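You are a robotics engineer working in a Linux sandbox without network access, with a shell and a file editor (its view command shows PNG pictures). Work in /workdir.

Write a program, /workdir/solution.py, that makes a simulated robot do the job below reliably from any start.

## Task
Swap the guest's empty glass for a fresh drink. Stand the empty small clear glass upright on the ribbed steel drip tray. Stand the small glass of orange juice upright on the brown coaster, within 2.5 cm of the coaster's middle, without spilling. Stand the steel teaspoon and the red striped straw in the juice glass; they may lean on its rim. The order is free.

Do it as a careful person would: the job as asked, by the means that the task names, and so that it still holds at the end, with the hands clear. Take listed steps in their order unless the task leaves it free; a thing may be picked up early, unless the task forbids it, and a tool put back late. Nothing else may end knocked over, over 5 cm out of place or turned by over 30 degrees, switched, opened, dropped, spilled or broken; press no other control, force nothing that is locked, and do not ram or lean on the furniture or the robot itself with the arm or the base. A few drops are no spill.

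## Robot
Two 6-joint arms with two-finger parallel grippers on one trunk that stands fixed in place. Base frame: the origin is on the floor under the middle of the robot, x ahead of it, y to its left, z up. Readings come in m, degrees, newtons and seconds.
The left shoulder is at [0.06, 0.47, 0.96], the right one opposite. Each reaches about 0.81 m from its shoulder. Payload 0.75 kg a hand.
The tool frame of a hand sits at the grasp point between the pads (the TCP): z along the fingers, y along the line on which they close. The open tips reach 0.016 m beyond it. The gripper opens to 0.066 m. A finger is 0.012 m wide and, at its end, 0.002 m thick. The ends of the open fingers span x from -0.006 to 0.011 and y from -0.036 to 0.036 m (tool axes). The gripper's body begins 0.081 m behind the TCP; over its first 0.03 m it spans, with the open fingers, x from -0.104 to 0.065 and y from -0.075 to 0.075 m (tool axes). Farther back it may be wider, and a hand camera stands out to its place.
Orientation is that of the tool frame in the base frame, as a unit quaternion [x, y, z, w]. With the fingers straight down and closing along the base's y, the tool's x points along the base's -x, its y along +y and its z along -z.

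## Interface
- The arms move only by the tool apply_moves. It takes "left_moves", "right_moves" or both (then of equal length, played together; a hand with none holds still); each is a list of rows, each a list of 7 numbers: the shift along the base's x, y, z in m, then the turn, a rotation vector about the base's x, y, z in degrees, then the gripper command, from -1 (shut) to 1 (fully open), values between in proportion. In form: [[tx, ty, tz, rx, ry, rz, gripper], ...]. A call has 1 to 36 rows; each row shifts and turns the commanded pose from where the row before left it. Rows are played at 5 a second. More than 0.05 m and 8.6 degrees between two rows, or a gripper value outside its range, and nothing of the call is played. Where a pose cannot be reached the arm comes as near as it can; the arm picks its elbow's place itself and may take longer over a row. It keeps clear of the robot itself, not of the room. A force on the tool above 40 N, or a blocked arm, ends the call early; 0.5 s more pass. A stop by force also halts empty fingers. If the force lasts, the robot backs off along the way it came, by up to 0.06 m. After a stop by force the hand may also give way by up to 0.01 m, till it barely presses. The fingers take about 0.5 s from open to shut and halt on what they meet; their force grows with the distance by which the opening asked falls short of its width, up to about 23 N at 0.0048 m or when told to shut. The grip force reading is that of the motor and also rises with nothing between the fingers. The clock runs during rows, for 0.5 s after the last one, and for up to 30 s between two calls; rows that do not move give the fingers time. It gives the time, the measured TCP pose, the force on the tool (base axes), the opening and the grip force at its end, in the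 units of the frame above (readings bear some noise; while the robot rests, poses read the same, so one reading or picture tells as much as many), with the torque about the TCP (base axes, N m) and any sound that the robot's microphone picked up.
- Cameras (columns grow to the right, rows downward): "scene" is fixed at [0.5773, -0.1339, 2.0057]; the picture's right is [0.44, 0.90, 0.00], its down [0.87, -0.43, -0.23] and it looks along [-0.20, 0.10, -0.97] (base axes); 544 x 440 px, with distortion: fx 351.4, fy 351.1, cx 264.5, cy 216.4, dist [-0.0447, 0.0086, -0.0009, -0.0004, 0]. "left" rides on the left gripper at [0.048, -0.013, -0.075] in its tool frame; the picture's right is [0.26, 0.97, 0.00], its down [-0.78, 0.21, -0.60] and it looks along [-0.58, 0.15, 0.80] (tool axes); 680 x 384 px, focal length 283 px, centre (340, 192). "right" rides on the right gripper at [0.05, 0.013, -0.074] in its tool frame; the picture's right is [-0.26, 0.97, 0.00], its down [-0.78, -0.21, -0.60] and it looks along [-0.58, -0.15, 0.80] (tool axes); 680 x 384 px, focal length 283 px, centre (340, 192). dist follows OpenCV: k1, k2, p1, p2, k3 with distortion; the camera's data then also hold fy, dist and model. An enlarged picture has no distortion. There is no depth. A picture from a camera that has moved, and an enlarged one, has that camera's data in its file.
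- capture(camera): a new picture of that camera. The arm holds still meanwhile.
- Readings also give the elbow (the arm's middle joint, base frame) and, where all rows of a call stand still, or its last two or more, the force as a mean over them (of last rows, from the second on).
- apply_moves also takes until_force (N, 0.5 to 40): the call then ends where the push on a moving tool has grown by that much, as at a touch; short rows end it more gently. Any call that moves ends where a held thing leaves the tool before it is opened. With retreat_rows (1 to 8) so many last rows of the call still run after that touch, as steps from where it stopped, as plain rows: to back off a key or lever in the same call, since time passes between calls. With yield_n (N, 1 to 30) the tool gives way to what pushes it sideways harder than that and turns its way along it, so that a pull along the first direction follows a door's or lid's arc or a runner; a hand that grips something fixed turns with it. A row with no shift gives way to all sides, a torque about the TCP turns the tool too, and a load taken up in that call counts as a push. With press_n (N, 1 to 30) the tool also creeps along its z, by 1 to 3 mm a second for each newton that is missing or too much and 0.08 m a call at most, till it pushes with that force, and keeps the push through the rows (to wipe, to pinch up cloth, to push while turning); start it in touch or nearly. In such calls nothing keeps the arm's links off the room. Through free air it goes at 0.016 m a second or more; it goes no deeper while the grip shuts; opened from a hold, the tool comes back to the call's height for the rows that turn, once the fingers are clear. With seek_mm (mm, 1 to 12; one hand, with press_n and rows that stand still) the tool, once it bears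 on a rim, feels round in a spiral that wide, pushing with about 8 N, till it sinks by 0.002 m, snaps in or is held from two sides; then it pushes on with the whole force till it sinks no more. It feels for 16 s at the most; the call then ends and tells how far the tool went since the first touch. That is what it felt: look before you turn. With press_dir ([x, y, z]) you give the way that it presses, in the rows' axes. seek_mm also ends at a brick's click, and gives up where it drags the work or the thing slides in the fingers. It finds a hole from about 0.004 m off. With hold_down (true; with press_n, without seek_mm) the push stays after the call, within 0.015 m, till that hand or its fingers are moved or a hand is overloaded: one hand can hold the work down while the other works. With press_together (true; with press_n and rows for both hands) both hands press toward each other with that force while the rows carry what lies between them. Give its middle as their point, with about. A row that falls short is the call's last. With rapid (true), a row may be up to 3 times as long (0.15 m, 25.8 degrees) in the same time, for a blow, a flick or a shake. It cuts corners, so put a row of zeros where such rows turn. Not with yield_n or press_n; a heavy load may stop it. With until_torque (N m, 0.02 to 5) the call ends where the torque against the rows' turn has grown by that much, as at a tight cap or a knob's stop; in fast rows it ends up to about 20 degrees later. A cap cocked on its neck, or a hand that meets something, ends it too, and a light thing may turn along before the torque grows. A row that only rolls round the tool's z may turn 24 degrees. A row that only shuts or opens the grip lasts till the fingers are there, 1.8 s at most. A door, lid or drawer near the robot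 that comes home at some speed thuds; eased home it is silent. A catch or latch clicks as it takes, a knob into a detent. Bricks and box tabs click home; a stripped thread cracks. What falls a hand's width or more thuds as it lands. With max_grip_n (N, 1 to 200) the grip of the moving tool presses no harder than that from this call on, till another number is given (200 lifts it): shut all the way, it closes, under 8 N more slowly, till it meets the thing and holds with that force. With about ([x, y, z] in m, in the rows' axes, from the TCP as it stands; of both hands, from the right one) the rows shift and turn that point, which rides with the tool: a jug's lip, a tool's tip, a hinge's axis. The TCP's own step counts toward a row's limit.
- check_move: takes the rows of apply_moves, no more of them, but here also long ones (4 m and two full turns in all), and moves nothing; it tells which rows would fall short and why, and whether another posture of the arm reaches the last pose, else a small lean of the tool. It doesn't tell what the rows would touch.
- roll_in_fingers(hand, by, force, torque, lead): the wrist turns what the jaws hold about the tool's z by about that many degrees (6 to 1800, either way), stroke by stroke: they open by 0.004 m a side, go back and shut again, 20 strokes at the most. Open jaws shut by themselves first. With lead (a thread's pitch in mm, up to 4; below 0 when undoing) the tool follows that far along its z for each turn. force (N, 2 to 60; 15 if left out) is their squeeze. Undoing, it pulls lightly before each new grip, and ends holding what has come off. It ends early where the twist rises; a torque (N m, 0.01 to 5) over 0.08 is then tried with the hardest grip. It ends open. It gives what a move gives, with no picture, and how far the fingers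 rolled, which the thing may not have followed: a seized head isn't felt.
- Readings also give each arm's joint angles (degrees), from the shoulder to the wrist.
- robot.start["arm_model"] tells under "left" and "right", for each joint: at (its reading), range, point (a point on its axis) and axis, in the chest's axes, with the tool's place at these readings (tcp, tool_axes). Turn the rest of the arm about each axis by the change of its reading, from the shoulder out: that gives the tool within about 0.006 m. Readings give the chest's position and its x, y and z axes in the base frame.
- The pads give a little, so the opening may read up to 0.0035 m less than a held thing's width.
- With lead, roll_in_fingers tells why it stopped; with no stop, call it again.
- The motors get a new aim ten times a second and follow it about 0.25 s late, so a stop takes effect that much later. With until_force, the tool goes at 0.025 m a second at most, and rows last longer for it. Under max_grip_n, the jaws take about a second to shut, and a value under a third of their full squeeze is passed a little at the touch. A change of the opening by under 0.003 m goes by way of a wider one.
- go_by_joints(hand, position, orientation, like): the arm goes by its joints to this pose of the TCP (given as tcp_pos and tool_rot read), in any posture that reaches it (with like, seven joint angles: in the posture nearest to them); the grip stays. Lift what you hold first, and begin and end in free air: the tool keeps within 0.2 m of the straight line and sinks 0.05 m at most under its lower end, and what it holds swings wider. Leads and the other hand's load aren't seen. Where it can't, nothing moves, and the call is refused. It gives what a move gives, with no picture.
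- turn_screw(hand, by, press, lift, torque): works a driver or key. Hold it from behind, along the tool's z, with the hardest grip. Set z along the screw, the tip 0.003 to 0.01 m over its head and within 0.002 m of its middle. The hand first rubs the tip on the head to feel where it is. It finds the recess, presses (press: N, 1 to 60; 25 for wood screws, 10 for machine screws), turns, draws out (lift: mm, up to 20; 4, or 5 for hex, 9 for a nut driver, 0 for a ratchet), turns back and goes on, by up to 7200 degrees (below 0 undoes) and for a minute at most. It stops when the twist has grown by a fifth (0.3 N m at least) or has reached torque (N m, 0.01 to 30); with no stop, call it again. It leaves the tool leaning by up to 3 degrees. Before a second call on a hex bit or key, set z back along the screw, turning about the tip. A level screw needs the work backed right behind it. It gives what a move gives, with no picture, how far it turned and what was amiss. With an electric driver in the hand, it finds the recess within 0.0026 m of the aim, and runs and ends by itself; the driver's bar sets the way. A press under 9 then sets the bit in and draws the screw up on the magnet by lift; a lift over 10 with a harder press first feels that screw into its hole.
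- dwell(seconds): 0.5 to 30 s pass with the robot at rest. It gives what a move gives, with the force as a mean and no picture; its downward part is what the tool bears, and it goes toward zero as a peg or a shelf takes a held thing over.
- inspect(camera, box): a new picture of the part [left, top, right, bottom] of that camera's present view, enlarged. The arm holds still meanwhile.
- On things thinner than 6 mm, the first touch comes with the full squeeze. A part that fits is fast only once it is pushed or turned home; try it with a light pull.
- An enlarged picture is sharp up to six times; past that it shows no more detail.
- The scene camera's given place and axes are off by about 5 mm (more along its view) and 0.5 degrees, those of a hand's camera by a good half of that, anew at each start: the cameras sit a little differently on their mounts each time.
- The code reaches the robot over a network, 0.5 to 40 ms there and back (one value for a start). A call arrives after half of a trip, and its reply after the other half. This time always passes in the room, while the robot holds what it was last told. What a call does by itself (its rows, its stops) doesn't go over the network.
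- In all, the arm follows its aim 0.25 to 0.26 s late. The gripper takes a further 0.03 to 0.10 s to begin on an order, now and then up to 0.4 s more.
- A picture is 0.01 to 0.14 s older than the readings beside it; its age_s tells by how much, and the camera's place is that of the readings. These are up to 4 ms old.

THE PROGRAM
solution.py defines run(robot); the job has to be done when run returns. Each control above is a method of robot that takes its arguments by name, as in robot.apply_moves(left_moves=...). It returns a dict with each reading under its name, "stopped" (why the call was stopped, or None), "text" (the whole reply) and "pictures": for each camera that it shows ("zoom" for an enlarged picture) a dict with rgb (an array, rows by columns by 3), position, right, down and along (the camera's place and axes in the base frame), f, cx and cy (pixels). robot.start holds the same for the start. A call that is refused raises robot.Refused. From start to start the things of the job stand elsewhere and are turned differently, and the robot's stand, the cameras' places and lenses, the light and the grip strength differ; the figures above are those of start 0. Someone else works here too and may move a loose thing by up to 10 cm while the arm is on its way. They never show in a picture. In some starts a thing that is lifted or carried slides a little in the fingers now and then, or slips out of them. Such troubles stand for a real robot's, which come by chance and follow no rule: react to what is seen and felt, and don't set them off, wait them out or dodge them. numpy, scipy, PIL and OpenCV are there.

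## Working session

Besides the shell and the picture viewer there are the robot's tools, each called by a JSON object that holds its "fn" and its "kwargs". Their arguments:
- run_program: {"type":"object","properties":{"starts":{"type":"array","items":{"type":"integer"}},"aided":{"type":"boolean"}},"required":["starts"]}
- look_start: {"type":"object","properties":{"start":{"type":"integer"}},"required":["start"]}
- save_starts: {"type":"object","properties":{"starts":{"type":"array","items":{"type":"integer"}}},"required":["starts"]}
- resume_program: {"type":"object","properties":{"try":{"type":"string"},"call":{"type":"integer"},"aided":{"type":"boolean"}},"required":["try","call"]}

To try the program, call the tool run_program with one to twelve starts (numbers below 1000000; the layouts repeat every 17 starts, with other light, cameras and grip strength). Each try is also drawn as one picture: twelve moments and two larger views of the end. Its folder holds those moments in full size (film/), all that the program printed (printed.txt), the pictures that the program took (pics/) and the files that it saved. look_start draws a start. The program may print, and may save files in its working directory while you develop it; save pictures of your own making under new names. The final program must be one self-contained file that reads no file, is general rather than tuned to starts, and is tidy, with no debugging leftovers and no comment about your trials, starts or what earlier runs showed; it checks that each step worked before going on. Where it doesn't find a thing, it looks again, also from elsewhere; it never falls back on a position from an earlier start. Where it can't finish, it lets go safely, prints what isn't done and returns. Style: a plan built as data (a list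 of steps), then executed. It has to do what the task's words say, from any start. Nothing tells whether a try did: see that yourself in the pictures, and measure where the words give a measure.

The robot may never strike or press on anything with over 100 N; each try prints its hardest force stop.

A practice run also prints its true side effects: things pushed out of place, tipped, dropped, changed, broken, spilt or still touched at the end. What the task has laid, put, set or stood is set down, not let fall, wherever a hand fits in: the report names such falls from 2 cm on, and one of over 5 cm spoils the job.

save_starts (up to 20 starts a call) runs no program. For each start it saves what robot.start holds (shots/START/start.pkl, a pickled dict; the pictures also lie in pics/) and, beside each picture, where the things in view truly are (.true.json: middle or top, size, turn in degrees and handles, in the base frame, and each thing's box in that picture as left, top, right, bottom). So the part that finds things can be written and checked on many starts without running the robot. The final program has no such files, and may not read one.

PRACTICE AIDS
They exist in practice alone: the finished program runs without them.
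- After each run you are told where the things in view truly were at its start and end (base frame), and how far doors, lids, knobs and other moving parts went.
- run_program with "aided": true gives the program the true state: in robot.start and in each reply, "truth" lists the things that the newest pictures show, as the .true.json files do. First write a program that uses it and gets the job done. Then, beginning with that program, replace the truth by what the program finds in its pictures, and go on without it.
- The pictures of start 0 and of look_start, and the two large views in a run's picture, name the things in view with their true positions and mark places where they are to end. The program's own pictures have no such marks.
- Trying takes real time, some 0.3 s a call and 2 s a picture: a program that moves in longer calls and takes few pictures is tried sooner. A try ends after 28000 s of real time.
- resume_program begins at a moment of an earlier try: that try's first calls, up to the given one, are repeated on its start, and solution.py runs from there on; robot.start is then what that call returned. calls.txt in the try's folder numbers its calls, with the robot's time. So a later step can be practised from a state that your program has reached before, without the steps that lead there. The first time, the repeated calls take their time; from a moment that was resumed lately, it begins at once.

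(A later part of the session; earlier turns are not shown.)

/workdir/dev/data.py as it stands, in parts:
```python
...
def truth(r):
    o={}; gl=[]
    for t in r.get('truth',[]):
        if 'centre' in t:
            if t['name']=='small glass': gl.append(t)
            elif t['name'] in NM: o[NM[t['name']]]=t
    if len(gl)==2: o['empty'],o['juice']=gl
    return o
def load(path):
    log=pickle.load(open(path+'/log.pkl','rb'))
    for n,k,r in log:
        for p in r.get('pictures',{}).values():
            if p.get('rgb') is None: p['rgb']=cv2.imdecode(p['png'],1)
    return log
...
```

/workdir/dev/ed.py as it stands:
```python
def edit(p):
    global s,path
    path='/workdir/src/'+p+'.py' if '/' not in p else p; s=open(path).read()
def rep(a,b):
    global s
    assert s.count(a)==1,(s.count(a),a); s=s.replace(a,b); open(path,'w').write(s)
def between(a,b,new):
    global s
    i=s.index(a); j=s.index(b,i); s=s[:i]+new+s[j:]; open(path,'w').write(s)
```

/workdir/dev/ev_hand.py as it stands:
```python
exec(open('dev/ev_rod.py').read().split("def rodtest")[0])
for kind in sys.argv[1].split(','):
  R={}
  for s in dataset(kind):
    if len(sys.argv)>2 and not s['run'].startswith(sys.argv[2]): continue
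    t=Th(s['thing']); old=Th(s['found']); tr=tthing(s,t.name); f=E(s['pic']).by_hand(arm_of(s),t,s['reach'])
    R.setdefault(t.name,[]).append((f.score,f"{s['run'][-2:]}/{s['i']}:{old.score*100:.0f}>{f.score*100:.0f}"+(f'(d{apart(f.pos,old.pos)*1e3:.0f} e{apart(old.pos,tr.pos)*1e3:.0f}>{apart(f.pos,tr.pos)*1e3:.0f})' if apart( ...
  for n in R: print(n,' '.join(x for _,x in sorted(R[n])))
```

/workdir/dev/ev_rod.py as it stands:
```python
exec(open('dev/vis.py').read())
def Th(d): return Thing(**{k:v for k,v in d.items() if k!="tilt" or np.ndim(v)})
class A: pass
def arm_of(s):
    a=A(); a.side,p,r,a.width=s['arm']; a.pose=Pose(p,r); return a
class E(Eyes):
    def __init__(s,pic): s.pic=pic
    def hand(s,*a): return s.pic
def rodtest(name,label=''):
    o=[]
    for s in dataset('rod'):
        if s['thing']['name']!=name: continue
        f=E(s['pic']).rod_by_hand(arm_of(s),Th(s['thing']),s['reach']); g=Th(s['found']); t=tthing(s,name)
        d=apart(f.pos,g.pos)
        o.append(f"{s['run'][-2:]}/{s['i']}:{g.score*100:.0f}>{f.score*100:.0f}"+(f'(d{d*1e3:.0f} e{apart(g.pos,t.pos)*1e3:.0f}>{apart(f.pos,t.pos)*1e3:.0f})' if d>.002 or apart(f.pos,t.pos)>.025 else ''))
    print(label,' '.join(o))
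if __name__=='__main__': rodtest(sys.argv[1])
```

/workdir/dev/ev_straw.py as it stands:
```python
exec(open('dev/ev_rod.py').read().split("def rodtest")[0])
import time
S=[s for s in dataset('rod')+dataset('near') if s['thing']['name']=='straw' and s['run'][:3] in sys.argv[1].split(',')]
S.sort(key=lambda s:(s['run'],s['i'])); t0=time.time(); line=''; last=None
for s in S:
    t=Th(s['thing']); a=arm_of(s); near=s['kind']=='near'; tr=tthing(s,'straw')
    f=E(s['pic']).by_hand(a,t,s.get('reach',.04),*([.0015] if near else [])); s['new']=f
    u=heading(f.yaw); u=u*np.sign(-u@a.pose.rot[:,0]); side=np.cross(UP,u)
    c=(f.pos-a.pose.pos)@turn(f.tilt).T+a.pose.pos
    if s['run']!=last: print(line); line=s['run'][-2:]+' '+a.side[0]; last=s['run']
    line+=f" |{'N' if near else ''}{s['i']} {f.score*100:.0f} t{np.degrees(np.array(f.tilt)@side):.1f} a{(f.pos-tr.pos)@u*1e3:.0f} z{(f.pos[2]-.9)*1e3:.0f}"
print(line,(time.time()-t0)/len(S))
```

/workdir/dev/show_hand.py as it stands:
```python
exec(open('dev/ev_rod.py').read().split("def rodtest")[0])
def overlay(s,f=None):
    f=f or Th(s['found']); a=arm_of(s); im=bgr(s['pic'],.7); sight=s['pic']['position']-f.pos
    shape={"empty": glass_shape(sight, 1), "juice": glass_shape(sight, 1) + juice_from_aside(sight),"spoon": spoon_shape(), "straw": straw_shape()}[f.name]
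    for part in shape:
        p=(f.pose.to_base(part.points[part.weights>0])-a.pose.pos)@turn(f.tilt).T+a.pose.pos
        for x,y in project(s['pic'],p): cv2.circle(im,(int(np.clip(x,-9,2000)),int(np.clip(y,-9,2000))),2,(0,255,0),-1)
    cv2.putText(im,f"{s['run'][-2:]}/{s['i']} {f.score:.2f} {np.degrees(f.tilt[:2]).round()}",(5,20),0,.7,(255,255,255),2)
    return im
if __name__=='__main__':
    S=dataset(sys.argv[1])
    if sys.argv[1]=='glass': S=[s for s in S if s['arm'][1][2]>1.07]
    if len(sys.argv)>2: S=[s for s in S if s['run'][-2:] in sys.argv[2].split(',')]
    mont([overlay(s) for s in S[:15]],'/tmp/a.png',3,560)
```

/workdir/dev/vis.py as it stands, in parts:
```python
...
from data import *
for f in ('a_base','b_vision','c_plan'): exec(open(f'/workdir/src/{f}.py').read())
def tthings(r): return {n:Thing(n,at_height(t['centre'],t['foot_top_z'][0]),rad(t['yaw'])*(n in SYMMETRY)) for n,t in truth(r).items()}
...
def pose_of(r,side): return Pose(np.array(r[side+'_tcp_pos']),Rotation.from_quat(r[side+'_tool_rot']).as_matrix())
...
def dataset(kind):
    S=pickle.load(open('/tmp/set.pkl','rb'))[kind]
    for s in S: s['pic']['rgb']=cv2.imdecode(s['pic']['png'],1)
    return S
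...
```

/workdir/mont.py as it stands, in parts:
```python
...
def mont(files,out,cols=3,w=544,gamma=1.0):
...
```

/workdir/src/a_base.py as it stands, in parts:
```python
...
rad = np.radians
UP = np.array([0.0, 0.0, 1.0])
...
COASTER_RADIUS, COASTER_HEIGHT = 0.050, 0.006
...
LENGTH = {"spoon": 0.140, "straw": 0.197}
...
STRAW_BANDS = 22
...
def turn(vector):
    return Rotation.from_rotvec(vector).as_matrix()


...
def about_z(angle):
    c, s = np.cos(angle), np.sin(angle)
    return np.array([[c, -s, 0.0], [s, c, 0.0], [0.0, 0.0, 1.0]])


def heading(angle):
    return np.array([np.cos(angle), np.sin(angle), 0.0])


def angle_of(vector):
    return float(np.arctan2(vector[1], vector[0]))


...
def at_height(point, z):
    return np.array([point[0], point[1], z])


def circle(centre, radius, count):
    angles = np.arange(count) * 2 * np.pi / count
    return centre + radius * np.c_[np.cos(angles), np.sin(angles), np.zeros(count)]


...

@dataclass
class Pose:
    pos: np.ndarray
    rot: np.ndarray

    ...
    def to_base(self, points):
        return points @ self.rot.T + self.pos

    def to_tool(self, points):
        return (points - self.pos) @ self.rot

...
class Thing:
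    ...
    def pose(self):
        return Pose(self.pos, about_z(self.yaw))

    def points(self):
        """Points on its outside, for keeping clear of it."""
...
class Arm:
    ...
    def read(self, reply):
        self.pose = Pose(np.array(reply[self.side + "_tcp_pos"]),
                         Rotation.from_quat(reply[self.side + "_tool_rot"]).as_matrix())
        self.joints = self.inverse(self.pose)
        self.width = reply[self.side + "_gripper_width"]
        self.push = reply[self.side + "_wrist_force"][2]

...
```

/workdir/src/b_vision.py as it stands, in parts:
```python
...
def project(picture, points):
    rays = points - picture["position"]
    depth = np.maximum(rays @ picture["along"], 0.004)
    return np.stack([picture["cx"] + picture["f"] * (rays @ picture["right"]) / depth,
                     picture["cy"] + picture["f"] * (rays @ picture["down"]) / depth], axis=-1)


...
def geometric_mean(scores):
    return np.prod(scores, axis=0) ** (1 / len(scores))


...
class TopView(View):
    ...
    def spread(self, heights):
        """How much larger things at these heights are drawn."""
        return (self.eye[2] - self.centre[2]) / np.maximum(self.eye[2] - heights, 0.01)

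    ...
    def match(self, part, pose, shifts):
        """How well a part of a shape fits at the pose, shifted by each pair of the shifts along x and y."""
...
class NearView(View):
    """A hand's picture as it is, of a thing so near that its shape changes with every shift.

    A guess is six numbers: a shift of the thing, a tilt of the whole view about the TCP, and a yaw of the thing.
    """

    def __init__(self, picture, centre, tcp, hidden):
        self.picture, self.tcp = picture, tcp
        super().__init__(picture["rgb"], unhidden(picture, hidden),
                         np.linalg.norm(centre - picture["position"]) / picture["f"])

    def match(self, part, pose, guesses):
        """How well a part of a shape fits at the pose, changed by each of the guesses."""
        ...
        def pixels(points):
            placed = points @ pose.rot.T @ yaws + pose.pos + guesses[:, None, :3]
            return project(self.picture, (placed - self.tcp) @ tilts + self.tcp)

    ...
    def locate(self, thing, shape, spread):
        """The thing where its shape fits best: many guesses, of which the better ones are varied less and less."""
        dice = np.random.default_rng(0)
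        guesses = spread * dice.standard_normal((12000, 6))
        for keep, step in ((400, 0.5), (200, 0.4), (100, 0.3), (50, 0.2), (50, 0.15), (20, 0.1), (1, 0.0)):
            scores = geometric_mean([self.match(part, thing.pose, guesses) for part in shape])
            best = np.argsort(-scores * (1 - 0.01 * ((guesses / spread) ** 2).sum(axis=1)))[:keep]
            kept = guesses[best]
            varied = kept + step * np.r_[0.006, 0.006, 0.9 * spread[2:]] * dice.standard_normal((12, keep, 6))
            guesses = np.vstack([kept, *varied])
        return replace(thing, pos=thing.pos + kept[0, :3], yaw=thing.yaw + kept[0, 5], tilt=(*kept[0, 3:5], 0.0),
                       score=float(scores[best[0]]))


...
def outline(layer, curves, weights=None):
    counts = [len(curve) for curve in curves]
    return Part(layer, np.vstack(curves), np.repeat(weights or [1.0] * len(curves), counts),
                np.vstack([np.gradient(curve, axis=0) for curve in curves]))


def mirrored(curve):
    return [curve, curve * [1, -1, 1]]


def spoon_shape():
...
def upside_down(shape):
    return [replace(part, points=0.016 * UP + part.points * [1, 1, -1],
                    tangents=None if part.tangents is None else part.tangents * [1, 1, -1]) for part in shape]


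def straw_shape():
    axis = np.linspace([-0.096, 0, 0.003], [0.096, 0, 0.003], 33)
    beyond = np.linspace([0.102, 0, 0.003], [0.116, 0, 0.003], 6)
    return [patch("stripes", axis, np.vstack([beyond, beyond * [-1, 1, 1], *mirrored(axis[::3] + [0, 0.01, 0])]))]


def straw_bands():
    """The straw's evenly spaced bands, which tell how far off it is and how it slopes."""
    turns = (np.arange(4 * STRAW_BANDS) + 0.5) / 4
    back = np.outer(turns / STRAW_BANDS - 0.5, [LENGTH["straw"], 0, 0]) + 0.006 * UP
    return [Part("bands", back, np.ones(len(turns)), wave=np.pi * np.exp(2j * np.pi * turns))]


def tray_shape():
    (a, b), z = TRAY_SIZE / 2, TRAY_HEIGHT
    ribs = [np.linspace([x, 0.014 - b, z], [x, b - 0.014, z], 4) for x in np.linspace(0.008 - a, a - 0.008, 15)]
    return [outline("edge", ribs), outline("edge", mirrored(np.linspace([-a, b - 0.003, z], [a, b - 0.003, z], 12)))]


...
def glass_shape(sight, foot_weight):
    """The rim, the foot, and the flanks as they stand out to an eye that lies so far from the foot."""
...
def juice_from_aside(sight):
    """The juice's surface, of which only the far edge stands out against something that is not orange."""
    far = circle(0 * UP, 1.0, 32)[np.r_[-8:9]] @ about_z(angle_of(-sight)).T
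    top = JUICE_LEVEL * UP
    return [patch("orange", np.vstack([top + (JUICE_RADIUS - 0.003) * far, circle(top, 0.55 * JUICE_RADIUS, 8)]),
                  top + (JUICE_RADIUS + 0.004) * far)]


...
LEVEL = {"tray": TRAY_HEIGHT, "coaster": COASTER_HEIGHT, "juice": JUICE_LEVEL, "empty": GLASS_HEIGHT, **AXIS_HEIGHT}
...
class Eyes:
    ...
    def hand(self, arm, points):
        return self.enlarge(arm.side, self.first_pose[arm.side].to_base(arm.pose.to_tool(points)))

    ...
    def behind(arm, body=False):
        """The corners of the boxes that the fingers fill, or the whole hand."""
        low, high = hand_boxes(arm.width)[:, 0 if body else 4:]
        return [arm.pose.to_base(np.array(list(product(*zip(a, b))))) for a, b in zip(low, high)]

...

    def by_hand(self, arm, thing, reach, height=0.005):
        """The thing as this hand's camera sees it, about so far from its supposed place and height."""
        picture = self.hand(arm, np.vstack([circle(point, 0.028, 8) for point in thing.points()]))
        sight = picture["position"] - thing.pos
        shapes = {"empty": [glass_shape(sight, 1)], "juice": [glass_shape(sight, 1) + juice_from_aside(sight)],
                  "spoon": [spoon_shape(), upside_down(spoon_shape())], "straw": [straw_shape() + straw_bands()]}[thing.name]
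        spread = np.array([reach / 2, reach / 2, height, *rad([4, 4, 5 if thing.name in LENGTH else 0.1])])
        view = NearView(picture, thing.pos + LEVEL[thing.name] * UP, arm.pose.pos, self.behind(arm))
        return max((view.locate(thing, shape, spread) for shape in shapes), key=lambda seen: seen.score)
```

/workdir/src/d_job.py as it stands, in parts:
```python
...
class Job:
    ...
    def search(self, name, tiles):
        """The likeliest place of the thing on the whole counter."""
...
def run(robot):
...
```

```bash
cd /workdir && sed -i 's/"straw": straw_shape()}\[f.name\]/"straw": [replace(straw_bands()[0],points=straw_bands()[0].points[::4],weights=np.ones(22))]}[f.name]/' dev/show_hand.py && cat > /tmp/v1.py <<'E'
exec(open('dev/show_hand.py').read().split("if __name__")[0])
want=[('010_start61',518),('010_start61',520),('011_start61',176),('011_start61',178),('011_start61',185),('011_start61',193),('010_start53',104),('010_start53',134),('010_start51',264)]
S=[s for s in dataset('near')+dataset('rod') if (s['run'],s['i']) in want]
S.sort(key=lambda s:(s['run'],s['i']))
mont([overlay(s,E(s['pic']).by_hand(arm_of(s),Th(s['thing']),s.get('reach',.04),*([.0015] if s['kind']=='near' else []))) for s in S],'/tmp/a.png',3,600)
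E
python3 /tmp/v1.py
```

```text
(no output)
```

View /tmp/a.png

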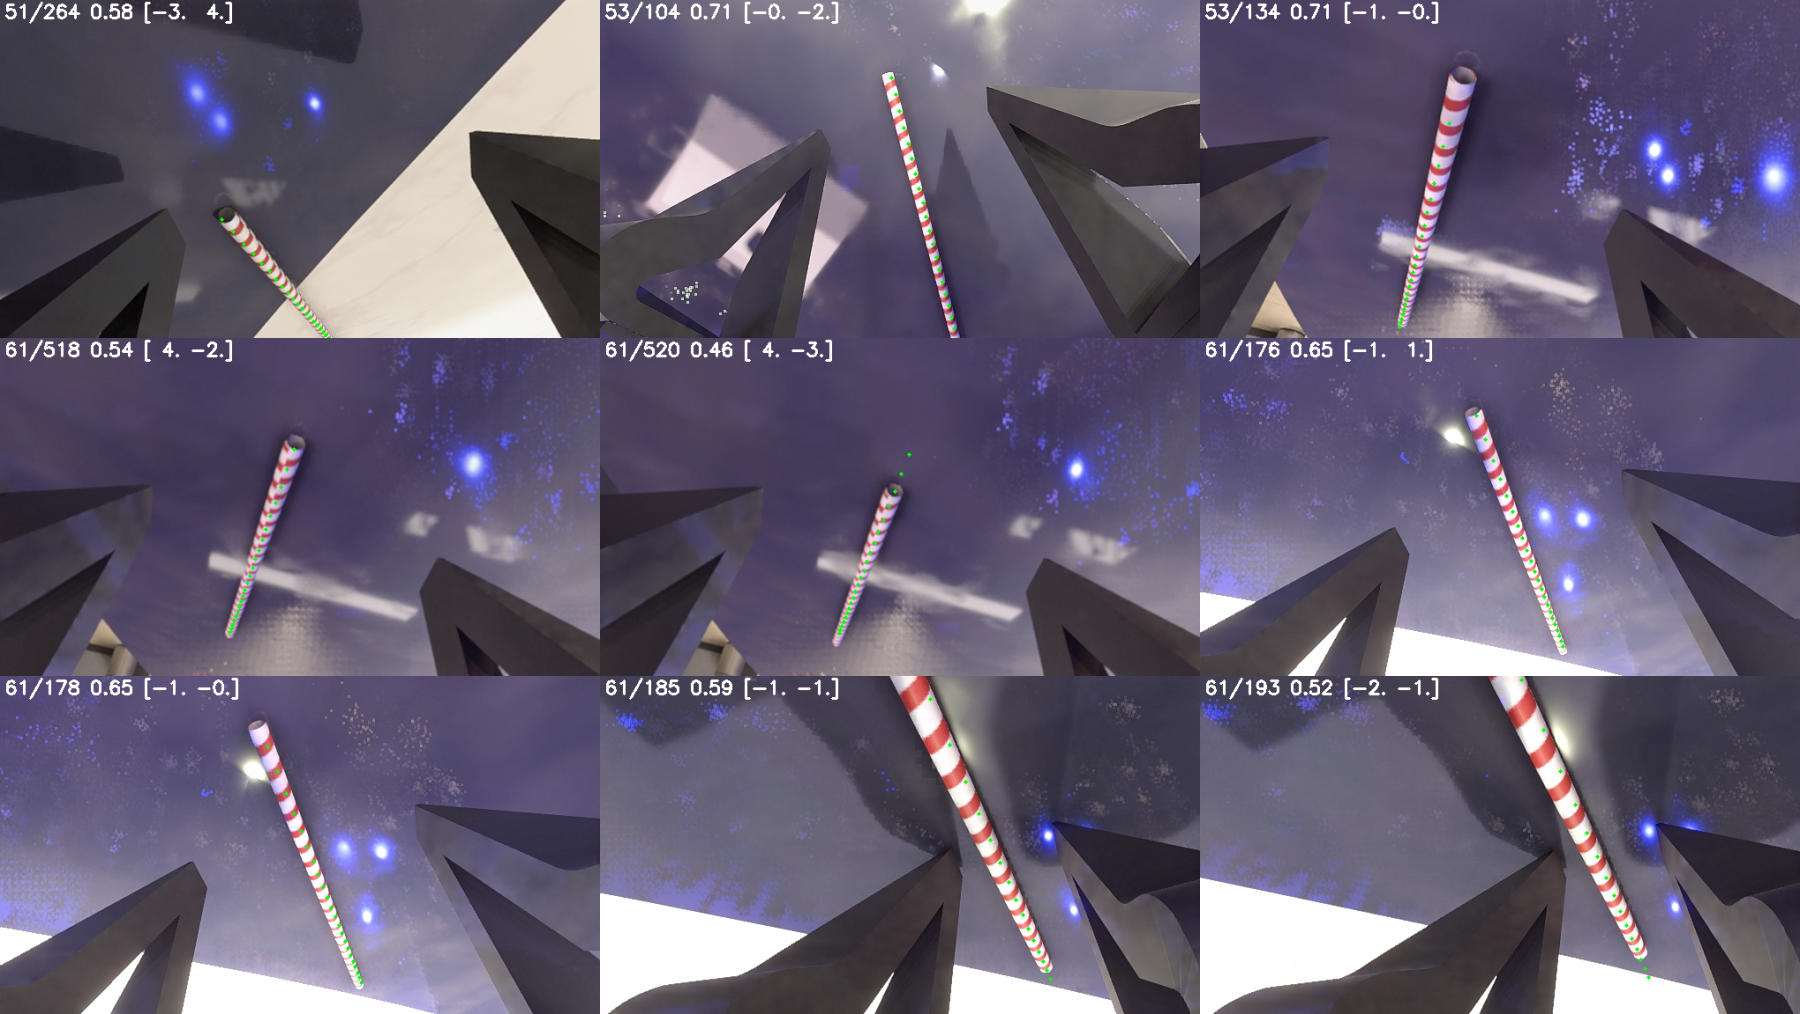

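```bash
cd /workdir && cat > /tmp/p2.py <<'E'
exec(open('/workdir/dev/ed.py').read()); edit('b_vision')
rep('''            placed = points @ pose.rot.T @ yaws + pose.pos + guesses[:, None, :3]
''','''            placed = pose.to_base((points + guesses[:, None, :3]) @ yaws)
''')
rep('''    A guess is six numbers: a shift of the thing, a tilt of the whole view about the TCP, and a yaw of the thing.''',
'''    A guess is six numbers: a shift along the thing's own axes, a tilt of the view about the TCP, and a yaw of the thing.''')
between('''        for keep, step in ((400''','''

@dataclass
class Part''','''        for keep, step in ((400, 0.3), (200, 0.25), (100, 0.2), (100, 0.2), (50, 0.15), (50, 0.1), (20, 0.1), (1, 0.0)):
            scores = geometric_mean([self.match(part, thing.pose, guesses) for part in shape])
            best = np.argsort(-scores * (1 - 0.01 * ((guesses / spread) ** 2).sum(axis=1)))[:keep]
            kept = guesses[best]
            varied = kept + step * np.r_[0.006, 0.006, 0.9 * spread[2:]] * dice.standard_normal((12, keep, 6)) ** 3
            guesses = np.vstack([kept, *varied])
        shift, tilt, yaw = kept[0, :3], (*kept[0, 3:5], 0.0), thing.yaw + kept[0, 5]
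        return replace(thing, pos=thing.pos + about_z(yaw) @ shift, yaw=yaw, tilt=tilt, score=float(scores[best[0]]))
''')
between('''def straw_bands():''','''def tray_shape''','''def straw_from_near():
    """The straw's evenly spaced bands, which tell how far off it is and how it slopes, and where its sides end."""
    turns = (np.arange(4 * STRAW_BANDS) + 0.5) / 4
    back = np.outer(turns / STRAW_BANDS - 0.5, [LENGTH["straw"], 0, 0]) + 0.006 * UP
    sides = [side * [end, 1, 1] for first, last in ((0.08, 0.098), (0.101, 0.119)) for end in (1, -1)
             for side in mirrored(np.linspace([first, 0.003, 0.003], [last, 0.003, 0.003], 7))]
    return [Part("bands", back, np.ones(len(turns)), wave=np.pi * np.exp(2j * np.pi * turns)),
            outline("edge", sides, [1] * 4 + [-0.7] * 4)]


''')
rep('straw_shape() + straw_bands()','straw_shape() + straw_from_near()')
E
python3 /tmp/p2.py && sed -i 's/straw_bands/straw_from_near/g' dev/show_hand.py && python3 dev/ev_straw.py 011,010
```

```text
46 r |139 82 t2.1 a3 z-9 |141 84 t2.6 a3 z-5
47 r |106 80 t-0.2 a-1 z-1
48 r |110 71 t0.3 a-12 z-1 |112 72 t0.3 a-4 z0
49 r |130 81 t0.7 a1 z1 |132 81 t0.0 a-1 z0
50 r |106 74 t-1.2 a0 z3 |108 75 t-1.0 a0 z6
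51 r |163 63 t0.5 a-1 z3 |183 67 t-0.0 a1 z-0 |218 67 t0.2 a0 z1 |264 56 t0.4 a1 z2 |302 57 t0.4 a1 z2 |304 67 t0.3 a-0 z2
52 r |194 77 t1.3 a3 z-7
53 r |100 84 t1.6 a-2 z1 |102 73 t1.4 a-2 z1 |104 67 t1.6 a-2 z1 |134 80 t-0.8 a10 z1 |136 79 t-0.9 a9 z3
54 r |129 85 t-0.3 a1 z1 |131 85 t-1.2 a1 z-1 |152 64 t1.5 a3 z-3 |184 76 t1.2 a-0 z-5
55 r |140 82 t0.2 a2 z1 |142 81 t-0.6 a3 z0
56 r |165 82 t-1.3 a11 z1
61 r |483 64 t0.3 a1 z-2 |485 62 t0.1 a-0 z-3 |518 67 t4.5 a1 z-6 |520 56 t4.9 a-7 z-3 |541 66 t4.5 a-2 z-4 |543 64 t3.9 a1 z-5 |585 70 t-3.3 a-4 z-1 |587 66 t-3.8 a-2 z1
33 r |113 75 t-1.3 a-1 z0 |115 77 t-1.7 a1 z-0 |N123 74 t-0.9 a-2 z3
50 r |116 76 t-1.9 a1 z3 |118 79 t-1.4 a-0 z5 |N125 74 t-1.4 a-3 z4
51 r |146 66 t0.2 a-1 z1 |148 69 t0.6 a-2 z4 |N155 67 t0.4 a-2 z3
54 r |133 84 t-1.0 a2 z-3 |N142 76 t-0.5 a8 z1 |171 79 t2.3 a-3 z-5 |173 78 t1.7 a-1 z-6 |N182 64 t2.5 a-3 z-3
56 r |154 72 t-1.5 a6 z-0 |156 78 t-2.0 a10 z-2 |N163 76 t-0.7 a10 z1 |N171 75 t-1.0 a8 z1
61 r |176 70 t1.4 a1 z1 |178 71 t1.2 a3 z0 |N185 57 t0.6 a3 z-1 |N193 52 t1.9 a5 z1 |219 76 t4.0 a1 z-4 |221 77 t3.5 a3 z-4 |N230 65 t3.1 a1 z-6 |N239 61 t3.6 a0 z-4 2.2332222154063563
```

```bash
cd /workdir && cat > /tmp/p3.py <<'E'
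exec(open('/workdir/dev/ed.py').read()); edit('b_vision')
between('''        dice = np.random.default_rng(0)''','''        shift, tilt, yaw = kept''','''        dice, steps = np.random.default_rng(0), 0.2 * np.minimum(spread, [0.006] * 3 + [1] * 3)
        guesses = spread * dice.standard_normal((10000, 6))
        for keep in (400, 300, 200, 150, 100, 80, 60, 50, 40, 30, 30, 1):
            scores = geometric_mean([self.match(part, thing.pose, guesses) for part in shape])
            best = np.argsort(-scores * (1 - 0.01 * ((guesses / spread) ** 2).sum(axis=1)))[:keep]
            kept = guesses[best]
            one, other = dice.choice(kept, (2, 4, keep))
            guesses = np.vstack([kept, *(kept + (one - other) * dice.random((4, keep, 1))),
                                 *(kept + steps * dice.standard_normal((5, keep, 6)) ** 3)])
''')
E
python3 /tmp/p3.py && python3 dev/ev_straw.py 011,010 && python3 dev/ev_hand.py glass 011 && python3 dev/ev_hand.py rod 011 | grep spoon
```

```text
46 r |139 84 t3.2 a0 z-4 |141 85 t3.0 a1 z-3
47 r |106 82 t-0.1 a-3 z-1
48 r |110 75 t0.3 a-3 z-1 |112 74 t-0.4 a-2 z-3
49 r |130 81 t0.6 a1 z1 |132 83 t0.3 a1 z1
50 r |106 77 t-0.9 a-2 z5 |108 77 t-1.5 a1 z4
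51 r |163 65 t0.5 a-2 z3 |183 67 t0.3 a-1 z1 |218 70 t0.4 a-3 z2 |264 59 t0.8 a-1 z4 |302 58 t1.1 a-2 z5 |304 70 t0.6 a-3 z4
52 r |194 77 t2.0 a-0 z-4
53 r |100 85 t1.5 a-2 z-0 |102 75 t1.5 a-2 z0 |104 68 t0.9 a-2 z0 |134 83 t-1.1 a10 z1 |136 81 t-1.4 a11 z0
54 r |129 87 t-0.9 a2 z-2 |131 86 t-1.1 a1 z-1 |152 64 t1.6 a3 z-4 |184 78 t1.3 a-3 z-5
55 r |140 84 t-0.1 a1 z0 |142 84 t0.1 a3 z2
56 r |165 83 t-1.6 a9 z-0
61 r |483 64 t0.4 a0 z-4 |485 63 t0.4 a-1 z-3 |518 70 t4.0 a3 z-8 |520 59 t4.7 a-6 z-3 |541 69 t4.3 a1 z-6 |543 65 t4.0 a-2 z-4 |585 72 t-3.2 a-6 z-1 |587 67 t-3.3 a-6 z2
33 r |113 77 t-1.2 a-2 z1 |115 79 t-1.1 a-1 z3 |N123 76 t-0.9 a-3 z2
50 r |116 79 t-1.5 a-1 z4 |118 80 t-1.4 a-1 z5 |N125 77 t-1.2 a-1 z4
51 r |146 69 t0.4 a-3 z3 |148 70 t0.4 a-2 z3 |N155 68 t-0.0 a-0 z2
54 r |133 86 t-0.8 a2 z-2 |N142 77 t-0.8 a8 z-0 |171 82 t2.1 a-2 z-6 |173 80 t2.0 a-3 z-4 |N182 68 t2.0 a-3 z-4
56 r |154 72 t-1.3 a10 z2 |156 80 t-2.0 a12 z-2 |N163 77 t-0.8 a10 z1 |N171 76 t-0.8 a10 z1
61 r |176 74 t1.1 a2 z-2 |178 72 t0.9 a3 z-1 |N185 57 t1.2 a4 z-0 |N193 53 t1.4 a6 z-0 |219 79 t3.3 a3 z-7 |221 79 t3.7 a3 z-4 |N230 68 t3.1 a5 z-6 |N239 63 t3.4 a0 z-5 2.1144029555782193
empty 50/27:57>58 50/25:58>59 61/27:62>64 56/27:63>64 56/29:63>64 33/24:63>64 33/26:64>65 54/27:64>66 51/28:68>68 54/25:69>70 51/26:73>73
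juice 61/132:33>36(d33 e37>6) 61/146:47>50(d4 e30>33) 61/142:54>54 61/130:60>63(d8 e27>27) 54/169:68>69 54/167:69>70 33/111:67>72(d4 e14>10) 56/150:73>74 61/51:72>74 61/73:73>75 54/165:74>75(d3 e7>9) 33/109:71>76 50/114:75>76 61/215:76>77 56/152:76>77 33/51:78>78 61/144:77>78 50/112:78>79(d4 e13>9) 33/76:75>79 51/144:77>80 61/217:79>80 33/74:79>81 51/142:79>81 50/51:82>84 51/53:82>84 56/54:83>84 56/112:84>85 50/78:82>85 50/80:82>85 51/106:83>86 54/51:87>87 51/108:84>88 54/105:87>88(d11 e3>13) 56/114:87>88(d2 e22>21)
spoon 61/149:56>57 50/84:62>64 54/75:64>65 56/117:64>66 54/77:66>67 56/119:66>68 33/80:68>69 33/78:68>69 51/112:67>70 54/107:68>71 56/80:70>71 51/110:65>71 50/82:70>72 61/98:73>74 56/78:74>74 51/76:73>75 51/74:76>77
```

```bash
cd /workdir && cat > dev/replay.py <<'E'
exec(open('dev/ev_rod.py').read().split("def rodtest")[0])
import re
def vec(s): return np.array([float(x) for x in re.findall(r'-?\d+\.?\d*(?:e-?\d+)?',s)])
G=dataset('glass'); N=dataset('near'); rows=[]
for d in sorted(sum([glob.glob(f'runs/{r}_start*') for r in sys.argv[1].split(',')],[])):
    log=pickle.load(open(d+'/log.pkl','rb')); run=d[5:]
    for l in open(d+'/notes.txt'):
        m=re.search(r'rod (\w+) (\w+) flip (\w+) pitch (\S+) roll (\S+)',l)
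        if m: g=m.groups()
        m=re.search(r'^\[(\d+) .*\] shut',l)
        if m: ishut=int(m[1])
        m=re.search(r'^\[(\d+) .*\] entry',l)
        if not m or g[0]!='straw': continue
        i=int(m[1]); side=g[1]; entry=pose_of(log[i][2],side); shut=pose_of(log[ishut][2],side)
        n=[s for s in N if s['run']==run and s['i']<i][-1]; r=[s for s in G if s['run']==run and s['i']<i][-1]
        rod=E(n['pic']).by_hand(arm_of(n),Th(n['thing']),.015,.0015); gl=E(r['pic']).by_hand(arm_of(r),Th(r['thing']),r['reach'])
        T=truth(log[i][2]); t=T['straw']; J=np.array(T.get('juice',r['truth']['juice'])['centre'])
        ends=np.array([rod.pos+.003*UP+k*heading(rod.yaw)*.0985 for k in (1,-1)])
        if np.linalg.norm(ends[0]-shut.pos)<np.linalg.norm(ends[1]-shut.pos): ends=ends[::-1]
        held=Pose(shut.pos,turn(rod.tilt).T@shut.rot).to_tool(ends)*[1,0,1]; blind=shut.to_tool(ends)*[1,0,1]
        mine=(held@entry.rot.T@turn(gl.tilt)); dm=mine[0]-mine[1]
        a=rad(t['yaw']); a+=np.pi*(np.cos(a-angle_of(dm))<0); z=t['foot_top_z']; els=rad(np.arange(30,88,.1)); el=els[np.argmin(abs(.197*np.sin(els)+.006*np.cos(els)-(z[1]-z[0])))]
        foot=t['centre']+.0985*(np.cos(el)*heading(a)-np.sin(el)*UP); true=foot-(J-.0425*UP)
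        e=((entry.pos+mine[0]-gl.pos)-true)*1e3; eb=((entry.to_base(blind)[0]-(J-.0425*UP))-true)*1e3
        ex=heading(angle_of(entry.rot[:,1])); ey=np.cross(UP,ex)
        print(run[-2:],side[0],'rod tilt',np.degrees(rod.tilt[:2]).round(),'glass tilt',np.degrees(gl.tilt[:2]).round(),f'score {gl.score:.2f} dz {(gl.pos[2]-.906)*1e3:.0f}','err y,x,z',np.array([e@ex,e@ey,e[2]]).round(),'blind/true glass',np.array([eb@ex,eb@ey,eb[2]]).round())
        rows.append([*e,*eb])
print(np.sqrt((np.array(rows)**2).mean(0)).round(1))
E
python3 dev/replay.py 011; cat > /tmp/v1.py <<'E'
exec(open('dev/show_hand.py').read().split("if __name__")[0])
S=[s for s in dataset('glass') if s['run'][:3]=='011' and s['arm'][1][2]>1.07]
S.sort(key=lambda s:(s['run'],s['i'])); S=[s for s,t in zip(S,S[1:]+[None]) if t is None or t['i']!=s['i']+2 or s['run'][-2:]=='61']
mont([overlay(s,E(s['pic']).by_hand(arm_of(s),Th(s['thing']),s['reach'])) for s in S],'/tmp/a.png',4,480); print(len(S))
E
python3 /tmp/v1.py
```

```text
33 r rod tilt [-1. -2.] glass tilt [2. 1.] score 0.72 dz 14 err y,x,z [ 2.  4. -1.] blind/true glass [ 3.  3. 15.]
50 r rod tilt [-2. -4.] glass tilt [1. 1.] score 0.76 dz 11 err y,x,z [-2.  1.  2.] blind/true glass [ 3.  0. 13.]
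51 r rod tilt [ 0. -0.] glass tilt [-1.  0.] score 0.80 dz 7 err y,x,z [-5.  0. -6.] blind/true glass [-6. -7. -1.]
54 l rod tilt [2. 1.] glass tilt [2. 1.] score 0.69 dz 1 err y,x,z [ 7. -1. -4.] blind/true glass [-11.  -7.  -0.]
56 r rod tilt [-1. -1.] glass tilt [-6. -3.] score 0.77 dz 3 err y,x,z [ 0.  3. -1.] blind/true glass [-3.  7. -7.]
61 l rod tilt [ 3. -5.] glass tilt [ 2. -1.] score 0.80 dz 2 err y,x,z [1. 3. 5.] blind/true glass [-1. -9.  8.]
[3.1 3.2 3.6 5.6 6.5 9.3]
17
```

View /tmp/a.png

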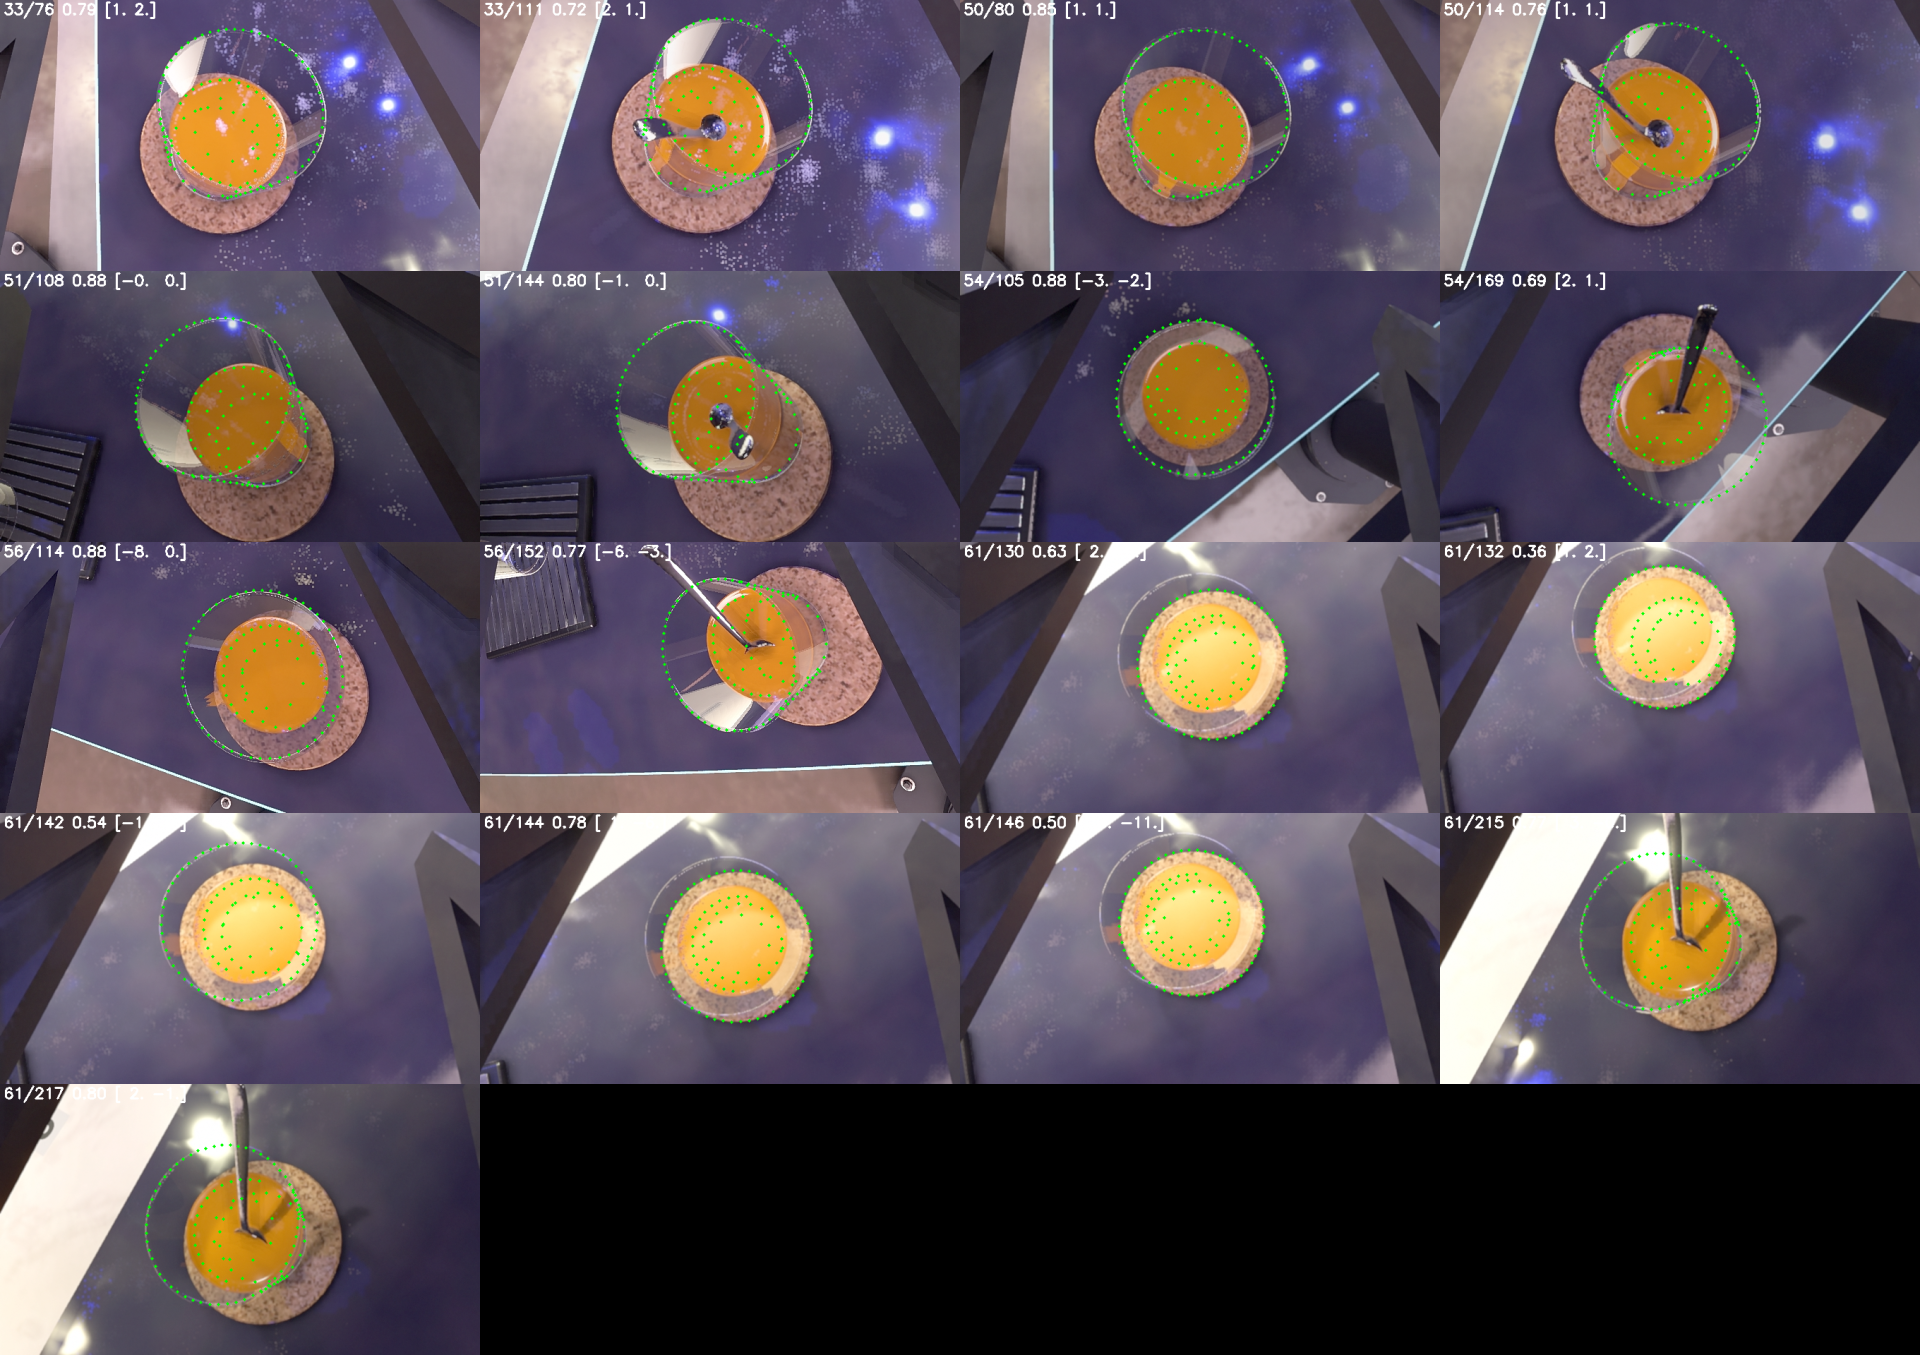

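```bash
cd /workdir && cat > /tmp/p4.py <<'E'
exec(open('/workdir/dev/ed.py').read()); edit('b_vision')
between('''    def by_hand(self''','''        return max((view.locate''','''    def by_hand(self, arm, thing, reach, height=0.005, coaster=None):
        """The thing as this hand's camera sees it, about so far from its supposed place and height.

        coaster is the way from the thing to a coaster under it, whose edge must not be taken for a rim.
        """
        picture = self.hand(arm, np.vstack([circle(point, 0.028, 8) for point in thing.points()]))
        sight = picture["position"] - thing.pos
        shapes = {"empty": [glass_shape(sight, 1)], "juice": [glass_shape(sight, 1) + juice_from_aside(sight)],
                  "spoon": [spoon_shape(), upside_down(spoon_shape())],
                  "straw": [straw_shape() + straw_from_near()]}[thing.name]
        if coaster is not None:
            shapes[0].append(outline("edge", [circle(at_height(coaster, 0.0), COASTER_RADIUS, 48)]))
        spread = np.array([reach / 2, reach / 2, height, *rad([3, 3, 5 if thing.name in LENGTH else 0.1])])
        view = NearView(picture, thing.pos + LEVEL[thing.name] * UP, arm.pose.pos, self.behind(arm))
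''')
E
python3 /tmp/p4.py; cat > /tmp/v1.py <<'E'
exec(open('dev/show_hand.py').read().split("if __name__")[0])
C=pickle.load(open('/tmp/set.pkl','rb'))['close']
def under(s):
    c=[x for x in C if x['run']==s['run'] and x['i']<s['i']][-1]['things']; d=c['coaster']['pos']-c[s['thing']['name']]['pos']
    return d if np.hypot(*d[:2])<.05 else None
S=[s for s in dataset('glass') if s['run'][:3]=='011' and under(s) is not None]
S.sort(key=lambda s:(s['run'],s['i'])); ims=[]
for s in S:
    f=E(s['pic']).by_hand(arm_of(s),Th(s['thing']),s['reach'],coaster=under(s)); g=E(s['pic']).by_hand(arm_of(s),Th(s['thing']),s['reach']); a=arm_of(s)
    rim=lambda f:(f.pos+.085*UP-a.pose.pos)@turn(f.tilt).T
    print(s['run'][-2:],s['i'],f.name,f'{g.score:.2f}>{f.score:.2f}',np.degrees(g.tilt[:2]).round(),np.degrees(f.tilt[:2]).round(),((rim(f)-rim(g))*1e3).round())
    if s['run'][-2:]=='61' and f.name=='juice': ims.append(overlay(s,f))
mont(ims[:6],'/tmp/a.png',3,480)
E
python3 /tmp/v1.py
```

```text
33 24 empty 0.65>0.65 [1. 1.] [2. 1.] [ 0. -0. -1.]
33 26 empty 0.65>0.64 [1. 1.] [3. 1.] [ 0. -0. -1.]
33 74 juice 0.80>0.81 [1. 1.] [-0. -1.] [-1.  0. -0.]
33 76 juice 0.79>0.82 [1. 2.] [0. 0.] [-0.  0. -0.]
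33 109 juice 0.73>0.80 [2. 0.] [2. 1.] [ 0.  0. -1.]
33 111 juice 0.71>0.79 [2. 1.] [2. 1.] [-0. -0.  0.]
50 25 empty 0.59>0.69 [1. 1.] [ 1. -0.] [ 0. -0. -1.]
50 27 empty 0.57>0.67 [1. 1.] [1. 0.] [ 0. -0. -1.]
50 78 juice 0.85>0.91 [1. 2.] [1. 1.] [-0.  0. -1.]
50 80 juice 0.85>0.95 [1. 1.] [1. 1.] [-0.  0. -0.]
50 112 juice 0.79>0.85 [1. 1.] [2. 2.] [-0. -0.  1.]
50 114 juice 0.75>0.86 [1. 1.] [3. 1.] [-0. -1.  2.]
51 26 empty 0.73>0.70 [-2.  0.] [-1.  0.] [ 0. -0. -1.]
51 28 empty 0.68>0.63 [-1.  2.] [-1.  1.] [ 0. -0. -1.]
51 106 juice 0.85>0.77 [-0.  1.] [-1. -1.] [0. 0. 0.]
51 108 juice 0.88>0.84 [-0.  0.] [-1. -1.] [ 0.  1. -3.]
51 142 juice 0.81>0.78 [-0.  1.] [-1. -0.] [-0. -0.  0.]
51 144 juice 0.80>0.82 [-1.  0.] [-1. -0.] [ 0. -0.  0.]
54 25 empty 0.70>0.67 [0. 3.] [2. 1.] [ 0. -0. -1.]
54 27 empty 0.66>0.66 [-1. -1.] [2. 1.] [-1.  0.  1.]
54 105 juice 0.87>0.94 [-1. -3.] [ 2. -1.] [ 0. -0. -1.]
54 165 juice 0.75>0.80 [ 1. -2.] [ 3. -1.] [-0.  0. -1.]
54 167 juice 0.70>0.76 [2. 1.] [ 2. -1.] [-1.  1. -4.]
54 169 juice 0.69>0.76 [2. 1.] [ 3. -1.] [-1.  1. -3.]
56 27 empty 0.64>0.69 [ 2. -1.] [ 1. -1.] [ 2. -1. -1.]
56 29 empty 0.64>0.74 [ 2. -1.] [ 1. -1.] [ 1. -0. -0.]
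56 112 juice 0.84>0.88 [-6. -1.] [-4. -4.] [-0. -1. -2.]
56 114 juice 0.89>0.91 [-8. -0.] [-5. -4.] [-0. -0. -2.]
56 150 juice 0.74>0.71 [-4. -2.] [-6. -3.] [-0. -0. -0.]
56 152 juice 0.75>0.73 [-4. -2.] [-6. -4.] [-1.  1. -2.]
61 27 empty 0.64>0.80 [ 4. -3.] [ 4. -3.] [ 0. -0. -0.]
61 130 juice 0.54>0.65 [0. 1.] [ 3. -3.] [-1. -1. -2.]
61 132 juice 0.35>0.39 [1. 2.] [ 3. -3.] [ 8. -1. 14.]
61 142 juice 0.54>0.63 [0. 1.] [ 3. -2.] [ 0. -0. -4.]
61 144 juice 0.69>0.77 [1. 2.] [ 3. -2.] [-1.  0. -0.]
61 146 juice 0.45>0.55 [-3. -1.] [ 3. -3.] [ 6. -1. 13.]
61 215 juice 0.77>0.89 [ 3. -0.] [ 3. -1.] [-0. -0.  0.]
61 217 juice 0.80>0.92 [ 3. -1.] [ 3. -1.] [-0.  0. -0.]
```

View /tmp/a.png

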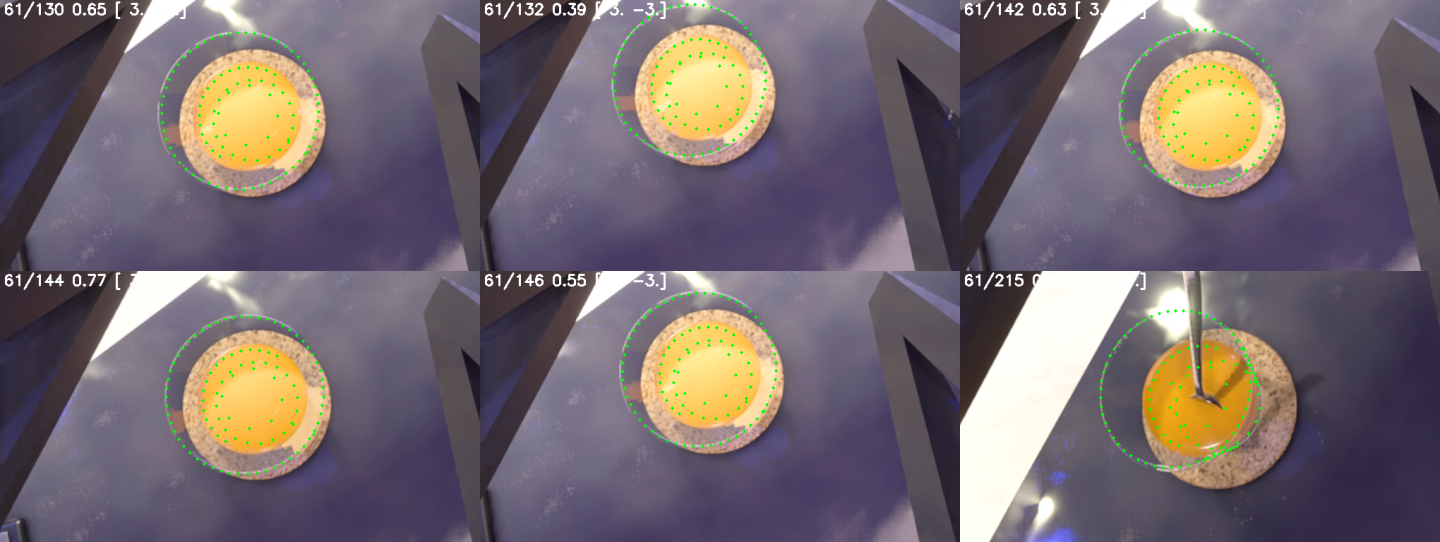

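```bash
cd /workdir && cat > /tmp/v1.py <<'E'
exec(open('dev/show_hand.py').read().split("if __name__")[0])
S=[s for s in dataset('glass') if s['thing']['name']=='juice']
rows=[]
for s in S:
    f=Th(s['found']); a=arm_of(s)
    if f.score<.3: continue
    def col(p):
        p=(p+f.pos-a.pose.pos)@turn(f.tilt if np.ndim(f.tilt) else [0,0,0]).T+a.pose.pos; q=np.rint(project(s['pic'],p)).astype(int); q=q[(q>=0).all(1)&(q<[680,384]).all(1)]
        return np.median(s['pic']['rgb'][q[:,1],q[:,0]],axis=0)
    c=col(circle(.045*UP,.012,20)); rows.append((round((c[2]+4)/(c[0]+4),2),s['run'][-2:],s['i'],c))
rows.sort(key=lambda r:-r[0]); print(*rows[:14],sep='\n')
s=[s for s in S if s['run']=='011_start61' and s['i']==132][0]; print(s['pic']['rgb'][135,275:440:8])
E
python3 /tmp/v1.py
```

```text
(np.float64(0.99), '44', 101, array([56.5, 52. , 56. ]))
(np.float64(0.99), '44', 115, array([61. , 54.5, 60.5]))
(np.float64(0.98), '44', 119, array([52.5, 47.5, 51.5]))
(np.float64(0.59), '44', 62, array([87.5, 52.5, 50. ]))
(np.float64(0.46), '44', 79, array([72.5, 40.5, 31.5]))
(np.float64(0.43), '61', 132, array([255., 216., 108.]))
(np.float64(0.41), '44', 45, array([89.5, 48. , 34. ]))
(np.float64(0.36), '61', 146, array([255. , 206.5,  89.5]))
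(np.float64(0.35), '61', 142, array([255. , 209.5,  86.5]))
(np.float64(0.33), '61', 130, array([255. , 201. ,  80.5]))
(np.float64(0.29), '52', 52, array([168.,  89.,  46.]))
(np.float64(0.28), '44', 49, array([88., 46., 22.]))
(np.float64(0.27), '44', 83, array([94. , 49.5, 22. ]))
(np.float64(0.27), '44', 92, array([69. , 36.5, 15.5]))
[[255 220 111]
 [255 219 108]
 [255 217 108]
 [255 218 110]
 [255 216 106]
 [255 214 104]
 [254 209  98]
 [254 206  94]
 [255 205  93]
 [255 201  87]
 [255 200  86]
 [255 197  81]
 [254 192  77]
 [255 194  79]
 [255 217 148]
 [255 226 156]
 [252 204 145]
 [205 139  89]
 [ 84  62  65]
 [ 80  69  85]
 [ 82  72  89]]
```

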